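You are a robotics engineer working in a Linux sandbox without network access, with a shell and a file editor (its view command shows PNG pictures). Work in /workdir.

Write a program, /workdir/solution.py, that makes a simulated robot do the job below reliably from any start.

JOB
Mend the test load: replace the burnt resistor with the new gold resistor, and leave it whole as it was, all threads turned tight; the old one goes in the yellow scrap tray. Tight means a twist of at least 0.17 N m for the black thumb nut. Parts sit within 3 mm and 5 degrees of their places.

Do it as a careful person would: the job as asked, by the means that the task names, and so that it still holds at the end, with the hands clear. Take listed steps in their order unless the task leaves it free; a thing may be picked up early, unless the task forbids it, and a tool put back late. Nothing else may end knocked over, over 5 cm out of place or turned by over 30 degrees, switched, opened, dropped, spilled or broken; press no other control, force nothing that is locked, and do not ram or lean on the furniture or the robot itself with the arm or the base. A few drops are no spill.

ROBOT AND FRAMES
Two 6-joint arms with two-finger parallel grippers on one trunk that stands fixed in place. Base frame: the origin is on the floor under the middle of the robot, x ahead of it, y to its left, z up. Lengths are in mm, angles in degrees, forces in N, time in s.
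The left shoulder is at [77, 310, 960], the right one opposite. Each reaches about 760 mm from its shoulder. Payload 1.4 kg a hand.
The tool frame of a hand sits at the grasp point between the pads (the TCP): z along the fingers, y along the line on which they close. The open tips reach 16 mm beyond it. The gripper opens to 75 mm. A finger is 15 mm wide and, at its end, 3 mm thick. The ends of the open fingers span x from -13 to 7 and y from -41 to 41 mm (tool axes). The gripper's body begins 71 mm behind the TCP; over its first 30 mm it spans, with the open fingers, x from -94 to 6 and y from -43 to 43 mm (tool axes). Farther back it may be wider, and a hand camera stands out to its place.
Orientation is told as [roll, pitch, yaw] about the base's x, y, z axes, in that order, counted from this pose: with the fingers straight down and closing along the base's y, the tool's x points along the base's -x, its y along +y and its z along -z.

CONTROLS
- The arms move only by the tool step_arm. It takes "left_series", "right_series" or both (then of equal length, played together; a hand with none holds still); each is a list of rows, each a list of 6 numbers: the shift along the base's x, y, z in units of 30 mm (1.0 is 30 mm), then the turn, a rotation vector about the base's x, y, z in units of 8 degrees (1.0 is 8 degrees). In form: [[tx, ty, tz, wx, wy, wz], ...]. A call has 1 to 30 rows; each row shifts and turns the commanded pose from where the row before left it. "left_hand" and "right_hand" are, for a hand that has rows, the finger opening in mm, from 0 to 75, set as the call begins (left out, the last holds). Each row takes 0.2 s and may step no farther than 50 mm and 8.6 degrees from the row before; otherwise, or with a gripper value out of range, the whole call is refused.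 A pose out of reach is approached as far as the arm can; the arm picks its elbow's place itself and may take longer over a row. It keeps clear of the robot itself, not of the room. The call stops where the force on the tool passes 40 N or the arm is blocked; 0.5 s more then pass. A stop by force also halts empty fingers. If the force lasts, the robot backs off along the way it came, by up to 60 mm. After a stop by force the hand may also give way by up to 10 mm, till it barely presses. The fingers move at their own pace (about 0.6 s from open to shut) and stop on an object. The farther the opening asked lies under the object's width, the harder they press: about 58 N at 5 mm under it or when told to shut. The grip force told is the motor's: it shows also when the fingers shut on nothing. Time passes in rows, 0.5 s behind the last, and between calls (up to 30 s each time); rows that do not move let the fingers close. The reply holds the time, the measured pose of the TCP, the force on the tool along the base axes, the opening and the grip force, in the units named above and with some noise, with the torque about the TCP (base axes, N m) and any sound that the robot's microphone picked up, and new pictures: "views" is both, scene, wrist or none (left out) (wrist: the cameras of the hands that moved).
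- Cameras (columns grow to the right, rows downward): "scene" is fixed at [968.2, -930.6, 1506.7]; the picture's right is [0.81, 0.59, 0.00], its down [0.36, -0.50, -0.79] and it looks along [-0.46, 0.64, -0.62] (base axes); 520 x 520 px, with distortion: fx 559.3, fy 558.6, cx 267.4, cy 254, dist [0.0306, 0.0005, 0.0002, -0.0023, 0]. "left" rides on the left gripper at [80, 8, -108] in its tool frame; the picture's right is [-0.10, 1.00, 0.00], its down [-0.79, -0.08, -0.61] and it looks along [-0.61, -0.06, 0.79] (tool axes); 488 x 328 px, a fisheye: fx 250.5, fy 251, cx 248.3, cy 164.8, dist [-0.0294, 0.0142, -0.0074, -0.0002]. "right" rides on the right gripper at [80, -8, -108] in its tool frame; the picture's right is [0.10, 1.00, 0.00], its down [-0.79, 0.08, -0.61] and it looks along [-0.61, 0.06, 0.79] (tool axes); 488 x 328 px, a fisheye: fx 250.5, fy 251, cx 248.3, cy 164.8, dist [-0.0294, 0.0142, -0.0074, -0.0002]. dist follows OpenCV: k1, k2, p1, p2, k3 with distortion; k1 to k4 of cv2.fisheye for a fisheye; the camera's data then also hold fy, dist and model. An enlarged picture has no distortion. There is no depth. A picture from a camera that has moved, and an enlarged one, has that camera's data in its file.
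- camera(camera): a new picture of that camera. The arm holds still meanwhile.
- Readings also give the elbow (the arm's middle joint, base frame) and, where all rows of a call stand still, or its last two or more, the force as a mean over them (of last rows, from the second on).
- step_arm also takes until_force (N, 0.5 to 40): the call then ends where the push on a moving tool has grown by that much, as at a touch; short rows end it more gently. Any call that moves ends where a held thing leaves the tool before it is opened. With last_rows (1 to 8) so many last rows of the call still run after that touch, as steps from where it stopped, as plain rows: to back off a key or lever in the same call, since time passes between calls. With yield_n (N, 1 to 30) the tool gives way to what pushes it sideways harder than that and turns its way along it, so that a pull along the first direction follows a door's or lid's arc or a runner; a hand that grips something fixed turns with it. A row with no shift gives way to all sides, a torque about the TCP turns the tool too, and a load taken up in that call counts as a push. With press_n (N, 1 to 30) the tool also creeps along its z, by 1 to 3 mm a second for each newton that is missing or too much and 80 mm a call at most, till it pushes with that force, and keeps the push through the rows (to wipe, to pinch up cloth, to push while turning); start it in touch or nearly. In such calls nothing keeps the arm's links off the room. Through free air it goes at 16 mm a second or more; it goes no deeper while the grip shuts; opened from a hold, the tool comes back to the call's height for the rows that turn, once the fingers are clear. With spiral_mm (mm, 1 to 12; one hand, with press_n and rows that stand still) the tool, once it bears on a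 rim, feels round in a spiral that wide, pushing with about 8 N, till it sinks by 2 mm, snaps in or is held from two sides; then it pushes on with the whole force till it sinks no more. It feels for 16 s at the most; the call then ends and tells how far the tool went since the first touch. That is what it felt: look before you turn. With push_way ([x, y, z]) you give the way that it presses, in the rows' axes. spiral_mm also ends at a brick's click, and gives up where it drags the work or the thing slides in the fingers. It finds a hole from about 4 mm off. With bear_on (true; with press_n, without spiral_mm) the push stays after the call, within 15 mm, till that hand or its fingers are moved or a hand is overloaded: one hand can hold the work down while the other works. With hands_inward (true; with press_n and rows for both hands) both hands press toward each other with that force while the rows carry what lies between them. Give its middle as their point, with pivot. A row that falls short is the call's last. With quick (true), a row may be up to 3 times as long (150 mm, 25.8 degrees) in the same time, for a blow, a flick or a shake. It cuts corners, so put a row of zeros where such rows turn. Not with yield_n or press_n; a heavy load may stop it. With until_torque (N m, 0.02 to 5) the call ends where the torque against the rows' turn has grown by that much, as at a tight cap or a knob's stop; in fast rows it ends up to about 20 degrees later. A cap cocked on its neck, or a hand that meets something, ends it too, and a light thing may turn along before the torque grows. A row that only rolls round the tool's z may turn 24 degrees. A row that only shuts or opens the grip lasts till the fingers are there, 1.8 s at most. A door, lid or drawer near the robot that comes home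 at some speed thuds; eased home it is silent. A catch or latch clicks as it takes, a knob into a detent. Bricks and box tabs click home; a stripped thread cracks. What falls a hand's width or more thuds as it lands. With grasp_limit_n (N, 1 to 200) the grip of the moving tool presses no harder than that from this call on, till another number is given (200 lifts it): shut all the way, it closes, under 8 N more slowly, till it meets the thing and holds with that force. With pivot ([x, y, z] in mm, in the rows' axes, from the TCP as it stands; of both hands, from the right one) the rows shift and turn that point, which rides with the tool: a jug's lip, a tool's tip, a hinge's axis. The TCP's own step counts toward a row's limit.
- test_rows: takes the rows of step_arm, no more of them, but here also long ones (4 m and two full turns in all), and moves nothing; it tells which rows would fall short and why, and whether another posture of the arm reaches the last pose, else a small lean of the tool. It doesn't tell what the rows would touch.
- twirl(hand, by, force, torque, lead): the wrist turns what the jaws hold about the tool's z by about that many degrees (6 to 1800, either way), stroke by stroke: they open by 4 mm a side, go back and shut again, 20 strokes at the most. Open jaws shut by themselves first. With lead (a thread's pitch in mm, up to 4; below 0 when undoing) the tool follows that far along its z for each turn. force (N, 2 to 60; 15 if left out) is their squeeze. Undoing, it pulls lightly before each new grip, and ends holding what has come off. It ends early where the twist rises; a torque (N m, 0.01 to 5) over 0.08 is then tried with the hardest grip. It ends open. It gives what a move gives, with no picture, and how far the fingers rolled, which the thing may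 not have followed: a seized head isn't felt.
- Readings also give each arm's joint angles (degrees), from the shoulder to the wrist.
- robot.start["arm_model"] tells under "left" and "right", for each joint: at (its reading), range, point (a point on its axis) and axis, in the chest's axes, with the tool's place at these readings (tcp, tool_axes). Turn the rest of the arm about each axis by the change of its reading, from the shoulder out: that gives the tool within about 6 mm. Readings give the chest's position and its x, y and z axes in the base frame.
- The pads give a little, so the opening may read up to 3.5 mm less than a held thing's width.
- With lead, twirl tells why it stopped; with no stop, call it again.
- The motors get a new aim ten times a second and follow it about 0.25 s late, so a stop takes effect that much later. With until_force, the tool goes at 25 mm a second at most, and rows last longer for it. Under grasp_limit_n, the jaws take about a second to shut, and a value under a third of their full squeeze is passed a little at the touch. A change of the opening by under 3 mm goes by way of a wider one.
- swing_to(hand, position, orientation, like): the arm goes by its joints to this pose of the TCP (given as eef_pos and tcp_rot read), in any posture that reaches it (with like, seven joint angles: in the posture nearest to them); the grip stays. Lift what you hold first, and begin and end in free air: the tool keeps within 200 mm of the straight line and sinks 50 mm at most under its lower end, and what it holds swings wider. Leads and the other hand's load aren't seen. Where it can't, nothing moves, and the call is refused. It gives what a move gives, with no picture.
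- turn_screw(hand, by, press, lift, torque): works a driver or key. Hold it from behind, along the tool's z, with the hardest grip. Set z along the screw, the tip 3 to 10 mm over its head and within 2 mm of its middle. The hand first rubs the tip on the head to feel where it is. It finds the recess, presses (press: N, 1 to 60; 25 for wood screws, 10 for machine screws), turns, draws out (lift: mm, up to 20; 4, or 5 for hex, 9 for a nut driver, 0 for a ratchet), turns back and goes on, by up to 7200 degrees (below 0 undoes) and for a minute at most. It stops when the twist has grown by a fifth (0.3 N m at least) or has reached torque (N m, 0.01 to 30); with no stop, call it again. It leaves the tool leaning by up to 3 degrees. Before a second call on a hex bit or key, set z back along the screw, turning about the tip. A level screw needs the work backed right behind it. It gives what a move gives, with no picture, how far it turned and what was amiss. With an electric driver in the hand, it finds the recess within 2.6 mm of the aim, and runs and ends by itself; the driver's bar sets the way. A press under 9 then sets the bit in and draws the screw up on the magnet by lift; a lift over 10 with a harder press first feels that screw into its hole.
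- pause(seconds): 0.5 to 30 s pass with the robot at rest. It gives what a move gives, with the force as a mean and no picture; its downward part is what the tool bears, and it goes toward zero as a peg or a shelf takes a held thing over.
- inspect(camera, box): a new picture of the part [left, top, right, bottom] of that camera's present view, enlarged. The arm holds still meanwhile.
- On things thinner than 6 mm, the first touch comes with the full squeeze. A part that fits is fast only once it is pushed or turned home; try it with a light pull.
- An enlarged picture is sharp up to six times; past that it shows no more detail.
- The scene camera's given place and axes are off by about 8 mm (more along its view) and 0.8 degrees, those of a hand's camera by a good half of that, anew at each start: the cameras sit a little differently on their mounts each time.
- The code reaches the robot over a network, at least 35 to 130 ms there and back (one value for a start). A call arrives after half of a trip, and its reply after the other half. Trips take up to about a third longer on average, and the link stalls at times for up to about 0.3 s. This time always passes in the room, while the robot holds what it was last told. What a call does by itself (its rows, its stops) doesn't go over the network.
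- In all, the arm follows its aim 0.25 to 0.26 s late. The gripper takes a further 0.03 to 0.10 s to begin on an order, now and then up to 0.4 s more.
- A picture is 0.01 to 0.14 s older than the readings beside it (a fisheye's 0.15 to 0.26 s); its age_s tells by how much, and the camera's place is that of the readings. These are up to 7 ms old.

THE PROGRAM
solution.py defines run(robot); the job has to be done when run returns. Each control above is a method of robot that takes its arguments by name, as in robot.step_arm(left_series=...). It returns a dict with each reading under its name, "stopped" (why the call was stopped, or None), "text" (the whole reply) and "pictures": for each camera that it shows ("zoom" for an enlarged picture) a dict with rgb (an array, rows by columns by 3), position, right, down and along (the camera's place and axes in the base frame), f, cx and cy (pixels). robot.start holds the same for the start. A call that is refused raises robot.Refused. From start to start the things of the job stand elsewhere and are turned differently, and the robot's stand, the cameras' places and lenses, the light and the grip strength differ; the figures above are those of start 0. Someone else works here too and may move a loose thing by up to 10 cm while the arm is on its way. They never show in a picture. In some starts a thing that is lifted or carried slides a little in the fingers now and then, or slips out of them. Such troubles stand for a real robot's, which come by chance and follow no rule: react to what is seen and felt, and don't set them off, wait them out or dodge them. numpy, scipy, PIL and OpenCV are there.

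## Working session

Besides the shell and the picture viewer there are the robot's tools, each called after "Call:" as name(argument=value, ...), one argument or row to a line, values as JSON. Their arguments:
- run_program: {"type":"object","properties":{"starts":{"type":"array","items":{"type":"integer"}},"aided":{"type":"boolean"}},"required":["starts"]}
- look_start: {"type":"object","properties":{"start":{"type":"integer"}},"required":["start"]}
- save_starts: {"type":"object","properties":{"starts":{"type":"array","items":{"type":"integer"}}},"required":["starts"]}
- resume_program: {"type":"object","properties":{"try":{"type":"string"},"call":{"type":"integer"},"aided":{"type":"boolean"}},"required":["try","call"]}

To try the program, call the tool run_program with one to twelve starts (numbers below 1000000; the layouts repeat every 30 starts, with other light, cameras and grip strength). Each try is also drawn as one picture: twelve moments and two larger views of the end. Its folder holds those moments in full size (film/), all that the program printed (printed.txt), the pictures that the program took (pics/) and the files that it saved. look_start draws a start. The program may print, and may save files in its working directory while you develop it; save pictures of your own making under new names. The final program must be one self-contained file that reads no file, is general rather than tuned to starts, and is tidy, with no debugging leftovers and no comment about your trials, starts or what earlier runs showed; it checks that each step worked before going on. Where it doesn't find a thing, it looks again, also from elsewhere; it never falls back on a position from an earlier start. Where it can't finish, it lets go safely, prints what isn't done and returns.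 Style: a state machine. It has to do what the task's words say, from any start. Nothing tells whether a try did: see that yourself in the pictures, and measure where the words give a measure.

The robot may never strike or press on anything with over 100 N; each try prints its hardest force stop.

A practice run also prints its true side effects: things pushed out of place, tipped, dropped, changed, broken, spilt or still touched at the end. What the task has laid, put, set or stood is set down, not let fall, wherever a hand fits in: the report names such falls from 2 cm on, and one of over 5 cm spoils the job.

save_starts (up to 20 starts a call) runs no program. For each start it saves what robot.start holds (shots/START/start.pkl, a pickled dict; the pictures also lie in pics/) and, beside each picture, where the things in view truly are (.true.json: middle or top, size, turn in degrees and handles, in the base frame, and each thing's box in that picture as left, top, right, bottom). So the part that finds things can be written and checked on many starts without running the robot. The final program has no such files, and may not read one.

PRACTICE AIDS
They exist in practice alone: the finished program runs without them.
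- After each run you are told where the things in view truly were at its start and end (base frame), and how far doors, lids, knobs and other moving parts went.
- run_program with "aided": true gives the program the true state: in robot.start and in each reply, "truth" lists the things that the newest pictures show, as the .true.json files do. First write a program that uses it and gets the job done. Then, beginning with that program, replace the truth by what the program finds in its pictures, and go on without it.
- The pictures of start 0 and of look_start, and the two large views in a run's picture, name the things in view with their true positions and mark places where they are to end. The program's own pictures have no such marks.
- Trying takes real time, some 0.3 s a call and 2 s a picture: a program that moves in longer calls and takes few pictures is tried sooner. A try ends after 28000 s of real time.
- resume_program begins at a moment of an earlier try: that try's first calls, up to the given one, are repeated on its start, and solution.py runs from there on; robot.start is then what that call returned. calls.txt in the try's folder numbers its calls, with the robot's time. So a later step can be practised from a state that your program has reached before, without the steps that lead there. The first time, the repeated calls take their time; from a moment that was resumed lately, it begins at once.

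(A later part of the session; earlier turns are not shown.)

```bash
cd /workdir; for s in 2 6 10 14; do echo == $s; n=$(grep -n "STATE insert" runs/012_start$s/log.txt | head -1 | cut -d: -f1); tail -n +$n runs/012_start$s/log.txt | grep -v "fit case\|align.go" | head -48 | tail -40 | cut -c1-170; done
```

```text
== 2
[360 585.2]    insert.feel at [-2.7 -0.4 31.6] [ 0. 23.  1.] err [-0.9 -0.3  0.2  0.2  0.2 -0.1] F [-1.4  0.   2.7] M [0.04 0.03 0.01] w 17.3 33.0
[361 586.2] SOUND snap
[361 586.2]    insert.feel at [-1.8  1.2 30.3] [ 0. 23.  1.] err [0.  1.3 1.2 0.1 0.2 0. ] F [ 0.9 -2.4  6. ] M [-0.01  0.25  0.01] w 17.3 33.7
[362 587.2]    insert.feel at [-3.3 -0.5 29.6] [ 0. 24.  1.] err [-1.4 -0.3  2.7  0.1  0.  -0.2] F [ 0.6 -1.6 11.1] M [-0.03  0.25  0.  ] w 17.3 33.5
[363 588.2]    insert.feel at [-2.5  0.4 29.1] [ 0. 24.  1.] err [-0.6  0.5  4.5  0.1  0.  -0.1] F [-4.7  5.7 12.8] M [-0.22 -0.03  0.1 ] w 17.3 33.0
[363 588.2] STATE press_home | fit the new resistor tries 0.5
[364 589.2]    press_home.feel at [-2.3  0.5 29.8] [ 0. 24.  0.] err [ 0.2  0.1  2.5 -0.1 -0.   0.1] F [-2.1  1.7  8.4] M [-0.16 -0.01  0.03] w 17.3 33.2
[365 590.2]    press_home.feel at [-3.4 -0.6 29.8] [-0. 24.  1.] err [-1.  -1.   4.3  0.  -0.3 -0.2] F [ 1.9 -2.   9.8] M [-0.08  0.27  0.01] w 17.3 34.0
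[366 591.3]    press_home.feel at [-1.9  1.3 29. ] [ 0. 24.  0.] err [ 0.5  0.9  5.4 -0.1 -0.2  0.2] F [-3.2  2.1 11.1] M [0.04 0.02 0.03] w 17.3 33.1
[367 592.3]    press_home.feel at [-3.5 -0.7 28.5] [-0. 24.  1.] err [-1.1 -1.2  6.6  0.  -0.5 -0.2] F [-3.3  2.  15.2] M [-0.09  0.17  0.05] w 17.3 33.4
[368 593.3]    press_home.feel at [-1.9  1.3 28. ] [ 0. 24.  0.] err [ 0.5  0.9  8.  -0.1 -0.4  0. ] F [-2.   1.1 18.7] M [0.   0.11 0.08] w 17.3 33.5
[369 594.1]    press_home.relax at [-1.6  0.8 30.4] [ 0. 24.  1.] err [ 0.2 -0.5  2.4  0.  -0.2 -0. ] F [-2.5  3.   1.3] M [-0.18 -0.13  0.  ] w 17.3 33.8
[370 595.1] SOUND pop
[370 595.1]    press_home.feel at [-1.7 -0.3 33.1] [ 0. 24.  1.] err [-0.1 -1.   1.3  0.  -0.1 -0.1] F [-1.7  2.2 -2. ] M [-0.09 -0.05  0.01] w 17.3 33.3
[371 596.1]    press_home.feel at [-1.7  0.8 32.7] [ 0. 24.  0.] err [-0.1  0.  -0.4 -0.2 -0.1  0. ] F [-1.6  1.5 -1. ] M [-0.04 -0.08 -0.03] w 17.3 33.7
[372 597.2]    press_home.feel at [-1.1 -0.1 35.7] [ 0. 24.  1.] err [ 0.5 -0.9  1.3  0.2 -0.2 -0. ] F [-3.2  2.9 -0.2] M [-0.04  0.01 -0.01] w 17.3 33.7
[373 598.2]    press_home.feel at [-0.7  0.3 36.1] [ 0. 25.  1.] err [ 0.9 -0.5  0.3  0.1 -0.3  0. ] F [-2.4  2.  -0.7] M [-0.03  0.    0.01] w 17.3 34.1
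[374 599.2]    press_home.feel at [-1.7  1.6 38.1] [ 0. 24.  1.] err [-0.   0.7  1.   0.2  0.3  0.1] F [-1.1  0.9 -0.8] M [-0.06  0.   -0.02] w 17.3 33.3
[375 600.2]    press_home.feel at [-1.9 -0.4 38.1] [-0. 24.  1.] err [-0.2 -1.2 -0.3  0.2 -0.1 -0.3] F [-0.5  1.7 -2.4] M [-0.03  0.02 -0.04] w 17.3 33.6
[376 601.2]    press_home.feel at [-2.3 -0.7 34.7] [-0. 24.  1.] err [-0.5 -0.2 -1.6  0.1  0.  -0.1] F [-1.7  3.2 -0.2] M [-0.03  0.   -0.02] w 17.3 34.1
[377 602.2]    press_home.feel at [-2.1  0.1 34.2] [-0. 24.  1.] err [-0.2  0.5 -0.3  0.1  0.1  0. ] F [-2.1  2.2  0.1] M [ 0.    0.03 -0.03] w 17.3 33.4
[378 603.2]    press_home.feel at [-2.7 -0.9 31.8] [-0. 24.  1.] err [-0.9 -0.4 -0.9  0.2  0.1 -0.1] F [ 1.2 -0.4  1.4] M [ 0.04  0.07 -0.02] w 17.3 33.1
[379 604.3]    press_home.feel at [-1.5  0.4 31.6] [-0. 24.  1.] err [0.4 0.8 0.8 0.2 0.1 0.1] F [ 1.1 -1.1  3.1] M [0.04 0.02 0.01] w 17.3 33.9
[380 605.3] SOUND snap
[380 605.3]    press_home.feel at [-3.1 -1.3 30.1] [-0. 24.  1.] err [-1.3 -0.9  1.1  0.2  0.1 -0.1] F [ 1.9 -1.4  8. ] M [-0.13  0.19  0.  ] w 17.3 33.1
[381 606.3]    press_home.feel at [-2.1  0.1 29.6] [-0. 24.  1.] err [-0.3  0.5  2.4  0.2  0.1 -0. ] F [-3.9  2.7  7.8] M [-0.23  0.05  0.04] w 17.3 33.2
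[382 607.3]    press_home.feel at [-3.  -0.6 29.3] [-0. 24.  1.] err [-1.2 -0.1  3.9  0.  -0.1 -0.1] F [ 0.6 -0.1 12.4] M [-0.11  0.19  0.  ] w 17.3 33.5
[383 608.3]    press_home.feel at [-2.2  0.4 29.2] [-0. 25.  1.] err [-0.4  0.9  5.6 -0.1 -0.2  0.1] F [-0.1  0.4 14.1] M [-0.08  0.24  0.03] w 17.3 34.0
[384 609.4]    press_home.feel at [-3.3 -0.7 28.5] [-0. 25.  1.] err [-1.4 -0.3  6.7  0.  -0.2 -0.1] F [-2.5  1.8 16. ] M [-0.09  0.21  0.02] w 17.3 33.4
[385 610.4]    press_home.feel at [-1.8  0.8 28. ] [-0. 25.  1.] err [ 0.1  1.3  8.1 -0.1 -0.3  0. ] F [-1.7  0.7 19. ] M [0.   0.2  0.08] w 17.3 33.2
[386 611.4]    press_home.feel at [-2.7 -0.2 27.7] [-0. 25.  1.] err [-0.8  0.2  9.6  0.  -0.2 -0.1] F [-6.9  5.9 21.2] M [-0.25 -0.01  0.06] w 17.3 33.4
[387 612.2]    press_home.relax at [-2.1 -0.6 30.1] [-0. 25.  1.] err [ 0.5 -0.4  2.4  0.  -0.2  0.1] F [-5.1  5.3  2.2] M [-0.18 -0.17  0.02] w 17.3 33.5
[388 613.2]    press_home.feel at [-2.7 -1.4 31.3] [-0. 25.  1.] err [-0.5 -0.8 -0.1  0.   0.1 -0.1] F [-1.9  3.  -4.6] M [-0.19 -0.09 -0.03] w 17.3 33.9
[389 614.2]    press_home.feel at [-1.6  0.  31.4] [-0. 25.  1.] err [ 0.6  0.6 -1.3 -0.  -0.   0.1] F [-1.3  1.3 -5.5] M [-0.12 -0.15  0.02] w 17.3 33.7
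[390 615.2] SOUND pop
[390 615.2]    press_home.feel at [-2.3 -2.1 34.9] [-0. 25.  1.] err [-0.1 -1.6  0.8  0.2  0.  -0.1] F [-0.3  0.9 -1.9] M [-0.05 -0.04 -0.02] w 17.3 33.5
[391 616.3]    press_home.feel at [-2.2 -0.3 34.4] [-0. 25.  1.] err [-0.1  0.2 -1.   0.2 -0.1  0.1] F [ 2.6 -3.4 -1.1] M [-0.02  0.    0.07] w 17.3 34.0
[392 617.3]    press_home.feel at [-0.9 -0.3 37.7] [-0. 25.  1.] err [ 1.3  0.2  0.9  0.2 -0.1 -0.2] F [-0.2 -0.2 -0.6] M [-0.03 -0.02  0.05] w 17.3 33.7
[393 618.3]    press_home.feel at [-3.2 -1.5 37.6] [-1. 25.  1.] err [-1.  -0.9 -0.5  0.1  0.2 -0.4] F [ 2.3 -2.5 -1.5] M [-0.02 -0.08 -0.02] w 17.3 33.4
[394 619.3]    press_home.feel at [-3.5 -1.2 34.7] [-1. 24.  1.] err [-0.3  0.3 -1.1  0.2  0.1 -0. ] F [-1.3  1.3  0. ] M [0.   0.04 0.03] w 17.3 33.5
== 6
[318 507.2] PRINT Could not fit the new resistor: the new resistor does not come into line
[318 507.2] STATE recover | fit the new resistor tries 1.25
[319 508.0]    recover.relax at [-1.4  1.  38.3] [ 0. 23.  1.] err [ 0.8 -0.8  0.  -0.1 -0.3 -0. ] F [-1.  -0.2 -1. ] M [-0.02  0.03  0.02] w 17.3 35.7
[320 508.9]    recover.feel at [ 0.5  0.2 42.3] [ 0. 23.  1.] err [ 1.8 -0.7  0.7 -0.1 -0.2 -0. ] F [-1.  -0.1 -2.3] M [-0.04 -0.03 -0.02] w 17.3 35.5
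[321 510.0]    recover.feel at [-0.2 -0.6 45.5] [-0. 23.  1.] err [ 1.1 -1.5  0.6 -0.1 -0.4 -0.1] F [ 3.1 -1.  -1.4] M [ 0.02 -0.04  0.02] w 17.3 35.5
[322 511.0]    recover.feel at [ 0.7 -0.  49.7] [ 0. 23.  0.] err [ 2.  -0.9  1.5 -0.4 -0.4  0. ] F [-0.2 -0.2 -3. ] M [ 0.02 -0.04  0.03] w 17.3 35.3
[323 512.0]    recover.feel at [ 0.4 -0.7 53.3] [-0. 23.  1.] err [ 1.7 -1.7  1.8  0.1 -0.5 -0.4] F [ 0.6  0.2 -2.2] M [ 0.   -0.04  0.01] w 17.3 35.0
[323 512.0] STATE carry | fit the new resistor tries 1.25
[324 512.0]   fit RESISTOR [ 0.55 -0.74 38.93] [ 0.33 -0.04 -0.24] d [-0.38 -0.06  0.2 ] sup 0.68 100
[325 513.2]    travel.go at [ 2.  -1.2 57.3] [ 0. 23.  0.] err [ 2.3 -1.1  1.6 -0.4 -0.3  0. ] F [ 0.1 -0.5 -2.7] M [-0.01 -0.01  0.01] w 17.3 35.5
[325 513.2] STATE insert | fit the new resistor tries 1.25
[327 513.2]   fit RESISTOR [ 2.03 -1.1  42.65] [-0.13 -0.15 -0.01] d [ 0.13 -0.26  0.09] sup 0.68 95
[330 514.9]   fit RESISTOR [-0.07  0.49 31.21] [-0.04 -0.54 -0.01] d [ 0.18 -0.11  0.01] sup 0.68 96
[333 516.2]   fit RESISTOR [ 1.73 -2.97 26.31] [-0.41 -0.08 -0.14] d [-0.03 -0.14  0.4 ] sup 0.71 100
[336 517.6]   fit RESISTOR [-1.58  1.5  23.58] [0.57 0.37 0.27] d [-0.2  -0.21  0.07] sup 0.68 98
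[339 519.1]   fit RESISTOR [ 2.66 -1.5  27.64] [ 0.04 -0.23 -0.16] d [-0.16  0.1   0.24] sup 0.68 97
[342 520.5]   fit RESISTOR [-1.67  0.4  22.96] [-0.09  0.23  0.18] d [-0.15  0.27  0.02] sup 0.71 99
[345 521.9]   fit RESISTOR [-0.69  1.28 25.74] [ 0.26  0.25 -0.1 ] d [0.01 0.06 0.02] sup 0.68 96
[346 523.3] PRINT Could not fit the new resistor: the new resistor does not come into line
[346 523.3] STATE recover | fit the new resistor tries 2.25
[347 524.1]    recover.relax at [-1.3  0.1 39.4] [-0. 23.  1.] err [ 0.2  0.9  0.4 -0.  -0.1  0.1] F [1.8 0.9 0.3] M [0.02 0.02 0.  ] w 17.3 35.9
[348 525.2]    recover.feel at [-0.7 -0.2 44.8] [-0. 23.  1.] err [ 0.6 -0.3  2.1  0.1 -0.3 -0.1] F [ 1.3 -0.8 -1. ] M [-0.02  0.02 -0.02] w 17.3 35.6
[349 526.2]    recover.feel at [-0.3  0.6 47. ] [ 0. 23.  1.] err [ 1.   0.4  1.  -0.2 -0.3  0.2] F [ 0.8  0.3 -2.9] M [ 0.02 -0.01 -0.02] w 17.3 35.4
[350 527.2]    recover.feel at [-0.9 -0.6 51.4] [-0. 23.  1.] err [ 0.5 -0.7  2.1  0.1 -0.  -0.1] F [-1.2  0.9 -0.9] M [-0.04 -0.04  0.05] w 17.3 35.5
[351 528.1]    recover.feel at [-3.4  1.9 52.1] [ 0. 22.  1.] err [-2.   1.8 -0.4  0.   0.5  0.1] F [-1.9 -0.1 -1.4] M [ 0.01 -0.07  0.04] w 17.3 35.1
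[351 528.1] STATE carry | fit the new resistor tries 2.25
[352 528.1]   fit RESISTOR [-3.09  1.87 37.79] [ 0.17  0.75 -0.01] d [ 0.07 -0.1   0.23] sup 0.68 98
[353 529.4]    travel.go at [ 0.8 -0.4 57.2] [ 0. 23.  1.] err [ 1.1 -0.4  1.5 -0.1 -0.6  0.2] F [ 0.2 -0.2 -2.2] M [-0.03  0.02 -0.01] w 17.3 35.3
[353 529.4] STATE insert | fit the new resistor tries 2.25
[355 529.4]   fit RESISTOR [ 1.26  0.34 42.91] [-0.12 -0.51  0.23] d [-0.22 -0.19  0.21] sup 0.68 94
[358 531.0]   fit RESISTOR [-1.61  0.02 31.37] [-0.13  0.28 -0.11] d [ 0.17  0.15 -0.15] sup 0.68 94
[361 532.7]   fit RESISTOR [ 0.47  0.47 25.09] [ 0.13 -0.16  0.29] d [-0.27 -0.04 -0.17] sup 0.68 94
[364 534.1]   fit RESISTOR [ 0.35 -0.72 26.4 ] [ 0.05  0.22 -0.11] d [-0.17  0.01  0.12] sup 0.71 98
[367 535.6]   fit RESISTOR [-0.79  1.49 22.77] [-0.02 -0.    0.13] d [ 0.26 -0.02 -0.25] sup 0.74 96
[370 537.1]   fit RESISTOR [ 1.2   0.76 25.92] [ 0.02 -0.12  0.12] d [-0.11 -0.02  0.14] sup 0.68 97
[373 538.6]   fit RESISTOR [-1.04 -0.83 25.17] [ 0.01  0.3  -0.16] d [-0.17 -0.16  0.24] sup 0.68 95
[374 540.1] PRINT Could not fit the new resistor: the new resistor does not come into line
[374 540.1] STATE recover | fit the new resistor tries 3.25
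[375 540.9]    recover.relax at [ 2.   1.  41.5] [ 0. 23.  1.] err [-0.3 -0.2 -0.2  0.   0.   0. ] F [ 0.  -0.4  1.2] M [ 0.01  0.01 -0.02] w 17.3 35.2
[376 541.8]    recover.feel at [ 1.2  1.1 43.5] [ 0. 23.  1.] err [-0.8  0.1 -1.2  0.1  0.3 -0.1] F [ 0.2  0.4 -3.3] M [ 0.   -0.03 -0.04] w 17.3 35.3
== 10
[365 567.8] PRINT Could not fit the new resistor: the new resistor does not come into line
[365 567.8] STATE recover | fit the new resistor tries 1.5
[366 568.8]    recover.relax at [ 0.4 -0.6 41.7] [ 2. 23.  1.] err [-0.2 -0.   0.1  0.   0.   0. ] F [-0.7  0.5  0.6] M [0.01 0.01 0.02] w 17.2 38.9
[367 569.9]    recover.feel at [-1.  -0.9 44.1] [ 1. 23.  1.] err [-1.3 -0.3 -0.9  0.2  0.1 -0.1] F [-0.1 -0.2 -2.3] M [-0.06  0.   -0.01] w 17.2 37.7
[368 570.9]    recover.feel at [-0.4 -1.3 47.6] [ 1. 23.  1.] err [-0.7 -0.7 -0.7  0.2  0.2 -0.1] F [-0.6  0.7 -1.6] M [-0.03 -0.06  0.  ] w 17.2 38.1
[369 572.0]    recover.feel at [-0.5 -1.1 51. ] [ 1. 23.  1.] err [-0.8 -0.5 -0.6  0.3  0.2 -0.1] F [ 0.4  0.5 -1. ] M [-0.02 -0.03 -0.01] w 17.2 38.4
[370 573.0]    recover.feel at [-0.9 -0.4 54.3] [ 1. 23.  1.] err [-1.3  0.1 -0.6  0.3  0.2 -0.1] F [ 0.7  0.7 -2.3] M [-0.02 -0.01  0.01] w 17.2 38.6
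[370 573.0] STATE carry | fit the new resistor tries 1.5
[371 573.0]   fit RESISTOR [ 1.28 -0.83 39.57] [ 0.33 -0.15  0.33] d [ 0.54  0.3  -0.45] sup 0.78 89
[372 574.3]    travel.go at [-3.6  1.2 53.2] [ 1. 23.  1.] err [-1.7  0.6 -2.4  0.3  0.4 -0.1] F [ 2.3 -2.1 -0.4] M [ 0.01 -0.02  0.04] w 17.2 38.3
[372 574.3] STATE insert | fit the new resistor tries 1.5
[374 574.3]   fit RESISTOR [-1.51  0.94 38.74] [-0.06  0.42 -0.48] d [ 0.16 -0.08  0.15] sup 0.77 88
[377 576.3]   fit RESISTOR [ 0.68  0.2  31.28] [ 0.51 -0.25  0.38] d [ 0.59  0.02 -0.48] sup 0.8 90
[380 578.2]   fit RESISTOR [-0.05 -1.74 24.94] [-0.62  0.11 -0.56] d [-0.27 -0.33  0.18] sup 0.74 85
[383 579.8]   fit RESISTOR [ 1.24  0.53 25.33] [ 0.3  -0.28  0.17] d [ 0.72  0.1  -0.04] sup 0.71 86
[386 581.4]   fit RESISTOR [-0.37 -0.29 25.37] [-0.11  0.2  -0.23] d [0.34 0.36 0.09] sup 0.74 87
[387 583.2]    insert.feel at [-2.7 -0.6 37.7] [ 1. 23.  1.] err [-0.1 -0.6  0.1 -0.1 -0.1 -0.1] F [ 0.2 -0.3  1.7] M [0.02 0.05 0.03] w 17.2 38.2
[388 584.2]    insert.feel at [-2.3  0.5 34.4] [ 1. 23.  1.] err [ 0.4  0.5 -0.9  0.1  0.2  0.1] F [-3.   1.6 -0.6] M [ 0.    0.05 -0.02] w 17.2 38.4
[389 585.3]    insert.feel at [-2.9 -0.6 33.9] [ 1. 23.  1.] err [-0.3 -0.6  1.   0.1  0.1 -0.2] F [-0.9  1.4  0.4] M [-0.02  0.01 -0.01] w 17.2 38.6
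[390 586.3]    insert.feel at [-1.8  0.2 32.4] [ 1. 23.  1.] err [ 0.8  0.2  1.6  0.1 -0.1 -0.4] F [-0.5 -0.3  7.5] M [ 0.06 -0.11 -0.17] w 17.2 38.3
[391 587.4] SOUND snap
[391 587.4]    insert.feel at [-2.4 -0.1 30.4] [ 1. 23.  1.] err [ 0.2 -0.1  1.9  0.1 -0.1 -0.5] F [-1.5  1.5  7.8] M [-0.11  0.36 -0.09] w 17.2 38.4
[392 588.4]    insert.feel at [-2.2  0.6 29.8] [ 1. 23.  1.] err [ 0.4  0.6  3.6 -0.1 -0.2 -0.3] F [-0.6 -0.7 15.5] M [-0.05  0.33 -0.03] w 17.2 38.2
[393 589.5]    insert.feel at [-2.7 -0.1 29. ] [ 1. 23.  1.] err [-0.1 -0.   5.1 -0.1 -0.3 -0.5] F [-1.8  1.3 20.8] M [-0.09  0.41 -0.03] w 17.2 38.1
[393 589.5] STATE press_home | fit the new resistor tries 1.5
[394 590.6]    press_home.feel at [-2.1  0.2 29.7] [ 1. 23.  1.] err [ 0.6  0.4  2.5 -0.1 -0.1  0.1] F [-1.4  0.1 13.4] M [-0.08  0.29  0.05] w 17.2 38.2
[395 591.6]    press_home.feel at [-2.1  0.2 29.3] [ 1. 23.  1.] err [ 0.6  0.3  3.9 -0.  -0.   0.1] F [-5.   2.9 17.1] M [-0.3   0.15  0.1 ] w 17.2 38.5
[396 592.7]    press_home.feel at [-2.5  0.2 28.9] [ 1. 23.  1.] err [ 0.2  0.3  5.4 -0.  -0.  -0. ] F [-6.1  2.9 19.6] M [-0.22  0.21  0.01] w 17.2 38.8
[397 593.8]    press_home.feel at [-2.1  0.3 28.3] [ 1. 24.  1.] err [ 0.5  0.5  6.6 -0.2 -0.4  0. ] F [-4.2  1.7 26.3] M [-0.03  0.27  0.07] w 17.3 38.6
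[398 594.8]    press_home.feel at [-3.   0.2 26.1] [ 1. 23.  1.] err [-0.4  0.3  6.2 -0.  -0.2 -0. ] F [-5.5  4.1 25. ] M [-0.22  0.1   0.02] w 17.3 39.0
[399 595.8]    press_home.feel at [-3.   1.1 25.2] [ 1. 23.  1.] err [-0.3  1.2  7.1  0.1 -0.   0.1] F [-5.6  2.6 26.6] M [-0.1   0.15  0.1 ] w 17.3 38.9
[400 596.7]    press_home.relax at [-1.6  0.5 29.3] [ 1. 24.  1.] err [ 1.3 -0.5  4.1 -0.4 -0.5 -0.1] F [-4.8  2.3 12.8] M [-0.12  0.03  0.05] w 17.3 38.6
[401 597.8]    press_home.feel at [-1.4 -0.5 30.9] [ 1. 24.  0.] err [ 0.2 -1.   0.3 -0.1  0.  -0. ] F [-3.2  3.4 -3.9] M [-0.23 -0.31 -0.05] w 17.3 38.7
[402 598.8]    press_home.feel at [-1.2  0.4 31. ] [ 1. 24.  0.] err [ 0.4 -0.1 -1.  -0.2 -0.1  0. ] F [ 1.4 -2.4 -0.7] M [ 0.12 -0.05 -0.02] w 17.3 38.8
[403 599.8] SOUND pop
[403 599.8]    press_home.feel at [-1.3 -0.7 32.5] [ 1. 24.  0.] err [ 0.3 -1.2 -0.8 -0.1  0.  -0.1] F [-1.1  0.3 -2.6] M [-0.09  0.01 -0.03] w 17.3 38.6
[404 600.9]    press_home.feel at [-0.2  0.8 34.9] [ 1. 24.  0.] err [ 1.4  0.2  0.3 -0.1 -0.1  0.1] F [ 0.3 -1.3 -2.1] M [-0.06 -0.01  0.02] w 17.3 39.1
[405 601.9]    press_home.feel at [-1.7  0.9 36.2] [ 1. 24.  0.] err [-0.   0.4  0.3 -0.1  0.  -0. ] F [-0.4 -0.1 -2.9] M [ 0.01 -0.02 -0.02] w 17.3 38.9
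[406 603.1]    press_home.feel at [-0.5  0.4 37.5] [ 1. 24.  0.] err [ 1.1 -0.1  0.2 -0.1 -0.1  0.1] F [-0.5 -0.1 -1.2] M [-0.02 -0.03  0.02] w 17.3 38.7
[407 604.1]    press_home.feel at [-0.   0.8 35.2] [ 1. 24.  1.] err [ 0.5  0.3 -0.5  0.1  0.1  0. ] F [-0.3 -0.2  1.8] M [0.01 0.02 0.02] w 17.3 39.1
== 14
[310 488.8] PRINT Could not fit the new resistor: the new resistor does not come into line
[310 488.8] STATE recover | fit the new resistor tries 1.25
[311 489.6]    recover.relax at [-1.6 -0.7 43.1] [-1.  4. -2.] err [-0.8 -0.2 -1.   0.1  0.1 -0.1] F [ 1.9 -1.5 -0.9] M [0. 0. 0.] w 17.1 34.1
[312 490.6]    recover.feel at [-2.  -0.2 46. ] [-1.  4. -2.] err [-0.4  0.5 -0.4 -0.1 -0.2  0.1] F [ 2.4 -2.2 -0.8] M [0.   0.   0.04] w 17.1 34.8
[313 491.6]    recover.feel at [-3.6 -0.1 47.5] [-1.  4. -2.] err [-2.   0.6 -2.2  0.1  0.3 -0.2] F [-0.4  0.3 -2.4] M [ 0.01 -0.04  0.03] w 17.1 34.3
[314 492.5]    recover.feel at [-2.2  1.2 53.3] [-1.  4. -2.] err [-0.6  1.8  0.3  0.2 -0.   0.3] F [-3.6  1.7 -1.6] M [-0.03 -0.05 -0.04] w 17.1 34.3
[315 493.5]    recover.feel at [-3.2 -1.4 56.5] [-1.  4. -2.] err [-1.6 -0.7  0.2 -0.2  0.4 -0.2] F [ 0.3 -0.8 -1.3] M [ 0.   -0.05  0.01] w 17.1 34.2
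[315 493.5] STATE carry | fit the new resistor tries 1.25
[316 493.5]   fit RESISTOR [-0.66 -1.54 40.09] [-0.32  0.37 -0.69] d [0.08 0.04 0.11] sup 0.82 89
[317 494.8]    travel.go at [-3.1  2.  56.1] [-1.  4. -1.] err [-0.5  1.8 -1.5  0.2  0.3  0.2] F [ 1.7 -3.1 -0.4] M [0.   0.01 0.02] w 17.1 34.3
[317 494.8] STATE insert | fit the new resistor tries 1.25
[319 494.8]   fit RESISTOR [-1.72  0.48 39.23] [ 0.21  0.52 -0.08] d [-0.11  0.05  0.21] sup 0.82 90
[322 496.5]   fit RESISTOR [-0.    0.76 31.05] [ 0.17 -0.09  0.47] d [ 0.09 -0.13 -0.41] sup 0.85 92
[325 498.2]   fit RESISTOR [-1.59 -0.64 24.79] [-0.76  1.61 -0.82] d [-1.11 -0.32  1.08] sup 0.74 86
[328 499.7]   fit RESISTOR [-1.13 -0.27 25.04] [ 0.08  0.43 -0.35] d [-0.28 -0.08  0.2 ] sup 0.71 86
[331 501.2]   fit RESISTOR [-0.2  -0.07 25.37] [0.2  0.38 0.04] d [-0.11 -0.12 -0.03] sup 0.71 85
[332 502.7]    insert.feel at [-2.  -0.5 38.1] [-0.  6. -1.] err [-0.2 -0.5  0.  -0.4  0.   0. ] F [ 0.  -0.1  0.7] M [0.01 0.01 0.01] w 17.0 33.9
[333 503.7]    insert.feel at [-1.5 -1.4 35.9] [-0.  6. -1.] err [ 0.2 -1.4  0.1  0.1 -0.4 -0.3] F [0.  0.6 0.7] M [-0.01  0.01 -0.01] w 17.0 34.1
[334 504.7]    insert.feel at [-2.2 -0.2 33.3] [-0.  6. -1.] err [-0.4 -0.2 -0.2 -0.3  0.  -0. ] F [ 2.9 -1.8 -0.3] M [ 0.02 -0.02  0.  ] w 17.0 34.8
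[335 505.7]    insert.feel at [-1.9 -1.3 32.7] [-0.  6. -1.] err [-0.1 -1.3  1.6 -0.2 -0.1 -0.1] F [-3.4  2.6  0.2] M [-0.05  0.    0.  ] w 17.0 34.4
[336 506.7] SOUND snap
[336 506.7]    insert.feel at [-1.3  0.7 30.5] [-0.  6. -1.] err [ 0.5  0.7  1.6 -0.2 -0.1  0.1] F [-2.7  0.5  3.3] M [ 0.17 -0.12 -0.01] w 17.1 34.6
[337 507.7]    insert.feel at [-2.6 -0.8 30.3] [-0.  6. -1.] err [-0.8 -0.9  3.7 -0.2  0.  -0.1] F [-1.8  1.4  8.1] M [ 0.18  0.12 -0.01] w 17.1 34.7
[338 508.7]    insert.feel at [-1.8  0.7 29.8] [-0.  6. -1.] err [-0.   0.7  5.5 -0.2  0.   0.1] F [ 0.7 -0.7 12.5] M [ 0.31  0.11 -0.01] w 17.1 34.2
[338 508.7] STATE press_home | fit the new resistor tries 1.25
[339 509.7]    press_home.feel at [-2.4 -0.2 30.2] [-0.  6. -1.] err [-0.6 -1.   2.2  0.   0.  -0.1] F [ 3.3 -1.6  8.9] M [0.29 0.26 0.  ] w 17.1 34.7
[340 510.7]    press_home.feel at [-2.   0.6 30.2] [-0.  6. -1.] err [-0.2 -0.1  4.   0.   0.   0. ] F [ 3.6 -3.2 12.5] M [ 0.3   0.17 -0.02] w 17.1 34.4
[341 511.7]    press_home.feel at [-2.2  0.3 29.9] [-0.  6. -1.] err [-0.4 -0.4  5.5  0.   0.  -0.1] F [ 1.6 -0.9 14.7] M [0.23 0.18 0.03] w 17.1 34.2
[342 512.7]    press_home.feel at [-2.2  0.4 29.7] [-0.  6. -1.] err [-0.4 -0.3  7.2  0.   0.   0. ] F [ 1.7 -1.4 16.3] M [0.2  0.13 0.04] w 17.1 35.0
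[343 513.5]    press_home.relax at [-2.5 -0.9 31.3] [-0.  6. -1.] err [-0.3 -1.3  1.6 -0.1 -0.1 -0.2] F [-2.4  0.6 -2.7] M [ 0.13  0.05 -0.05] w 17.1 34.5
[344 514.5] SOUND pop
[344 514.5]    press_home.feel at [-2.1 -1.3 34.3] [-0.  6. -1.] err [ 0.3 -0.3  1.7 -0.2 -0.1 -0. ] F [-0.3  0.3 -2.1] M [-0.02 -0.06  0.02] w 17.1 34.4
[345 515.5]    press_home.feel at [-1.6 -2.2 35.3] [-0.  6. -1.] err [ 0.8 -1.3  1.3  0.2 -0.2 -0.2] F [-3.   2.  -0.8] M [-0.05 -0.01 -0.02] w 17.1 34.1
[346 516.4]    press_home.feel at [-1.5 -1.8 35.5] [-0.  6. -2.] err [ 0.9 -0.9  0.3 -0.3 -0.1 -0. ] F [ 3.  -1.5 -0.6] M [0.04 0.02 0.02] w 17.1 34.7
[347 517.4]    press_home.feel at [-1.6 -2.3 38.4] [-0.  6. -1.] err [ 0.8 -1.4  1.8 -0.1  0.  -0.1] F [ 0.5  0.  -2.8] M [0. 0. 0.] w 17.1 34.9
[348 518.4]    press_home.feel at [-1.3 -0.6 38.1] [-0.  6. -1.] err [ 1.1  0.2  0.2 -0.  -0.2  0.2] F [ 2.3 -1.  -0.6] M [0.   0.01 0.02] w 17.1 34.2
[349 519.4]    press_home.feel at [-3.5 -3.  41. ] [-1.  6. -2.] err [-1.  -2.   1.8 -0.4  0.2 -0.5] F [-0.1  0.  -1.8] M [ 0.03 -0.03  0.01] w 17.1 34.3
[350 520.4]    press_home.feel at [-3.2 -3.6 39.7] [-1.  6. -2.] err [ 0.3 -0.6  0.5 -0.1 -0.1 -0.1] F [-0.4  1.2  1. ] M [0.01 0.   0.07] w 17.1 34.5
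[351 521.4]    press_home.feel at [-3.  -2.6 37.8] [-1.  6. -2.] err [0.5 0.3 0.4 0.  0.1 0.2] F [-1.1  1.1  0.8] M [ 0.06 -0.01 -0.02] w 17.1 34.3
[352 522.4]    press_home.feel at [-4.2 -3.9 35.8] [-1.  6. -2.] err [-0.7 -0.9  0.2  0.1 -0.2 -0.3] F [ 3.5 -1.2  3.3] M [-0.02  0.1   0.05] w 17.1 34.8
```

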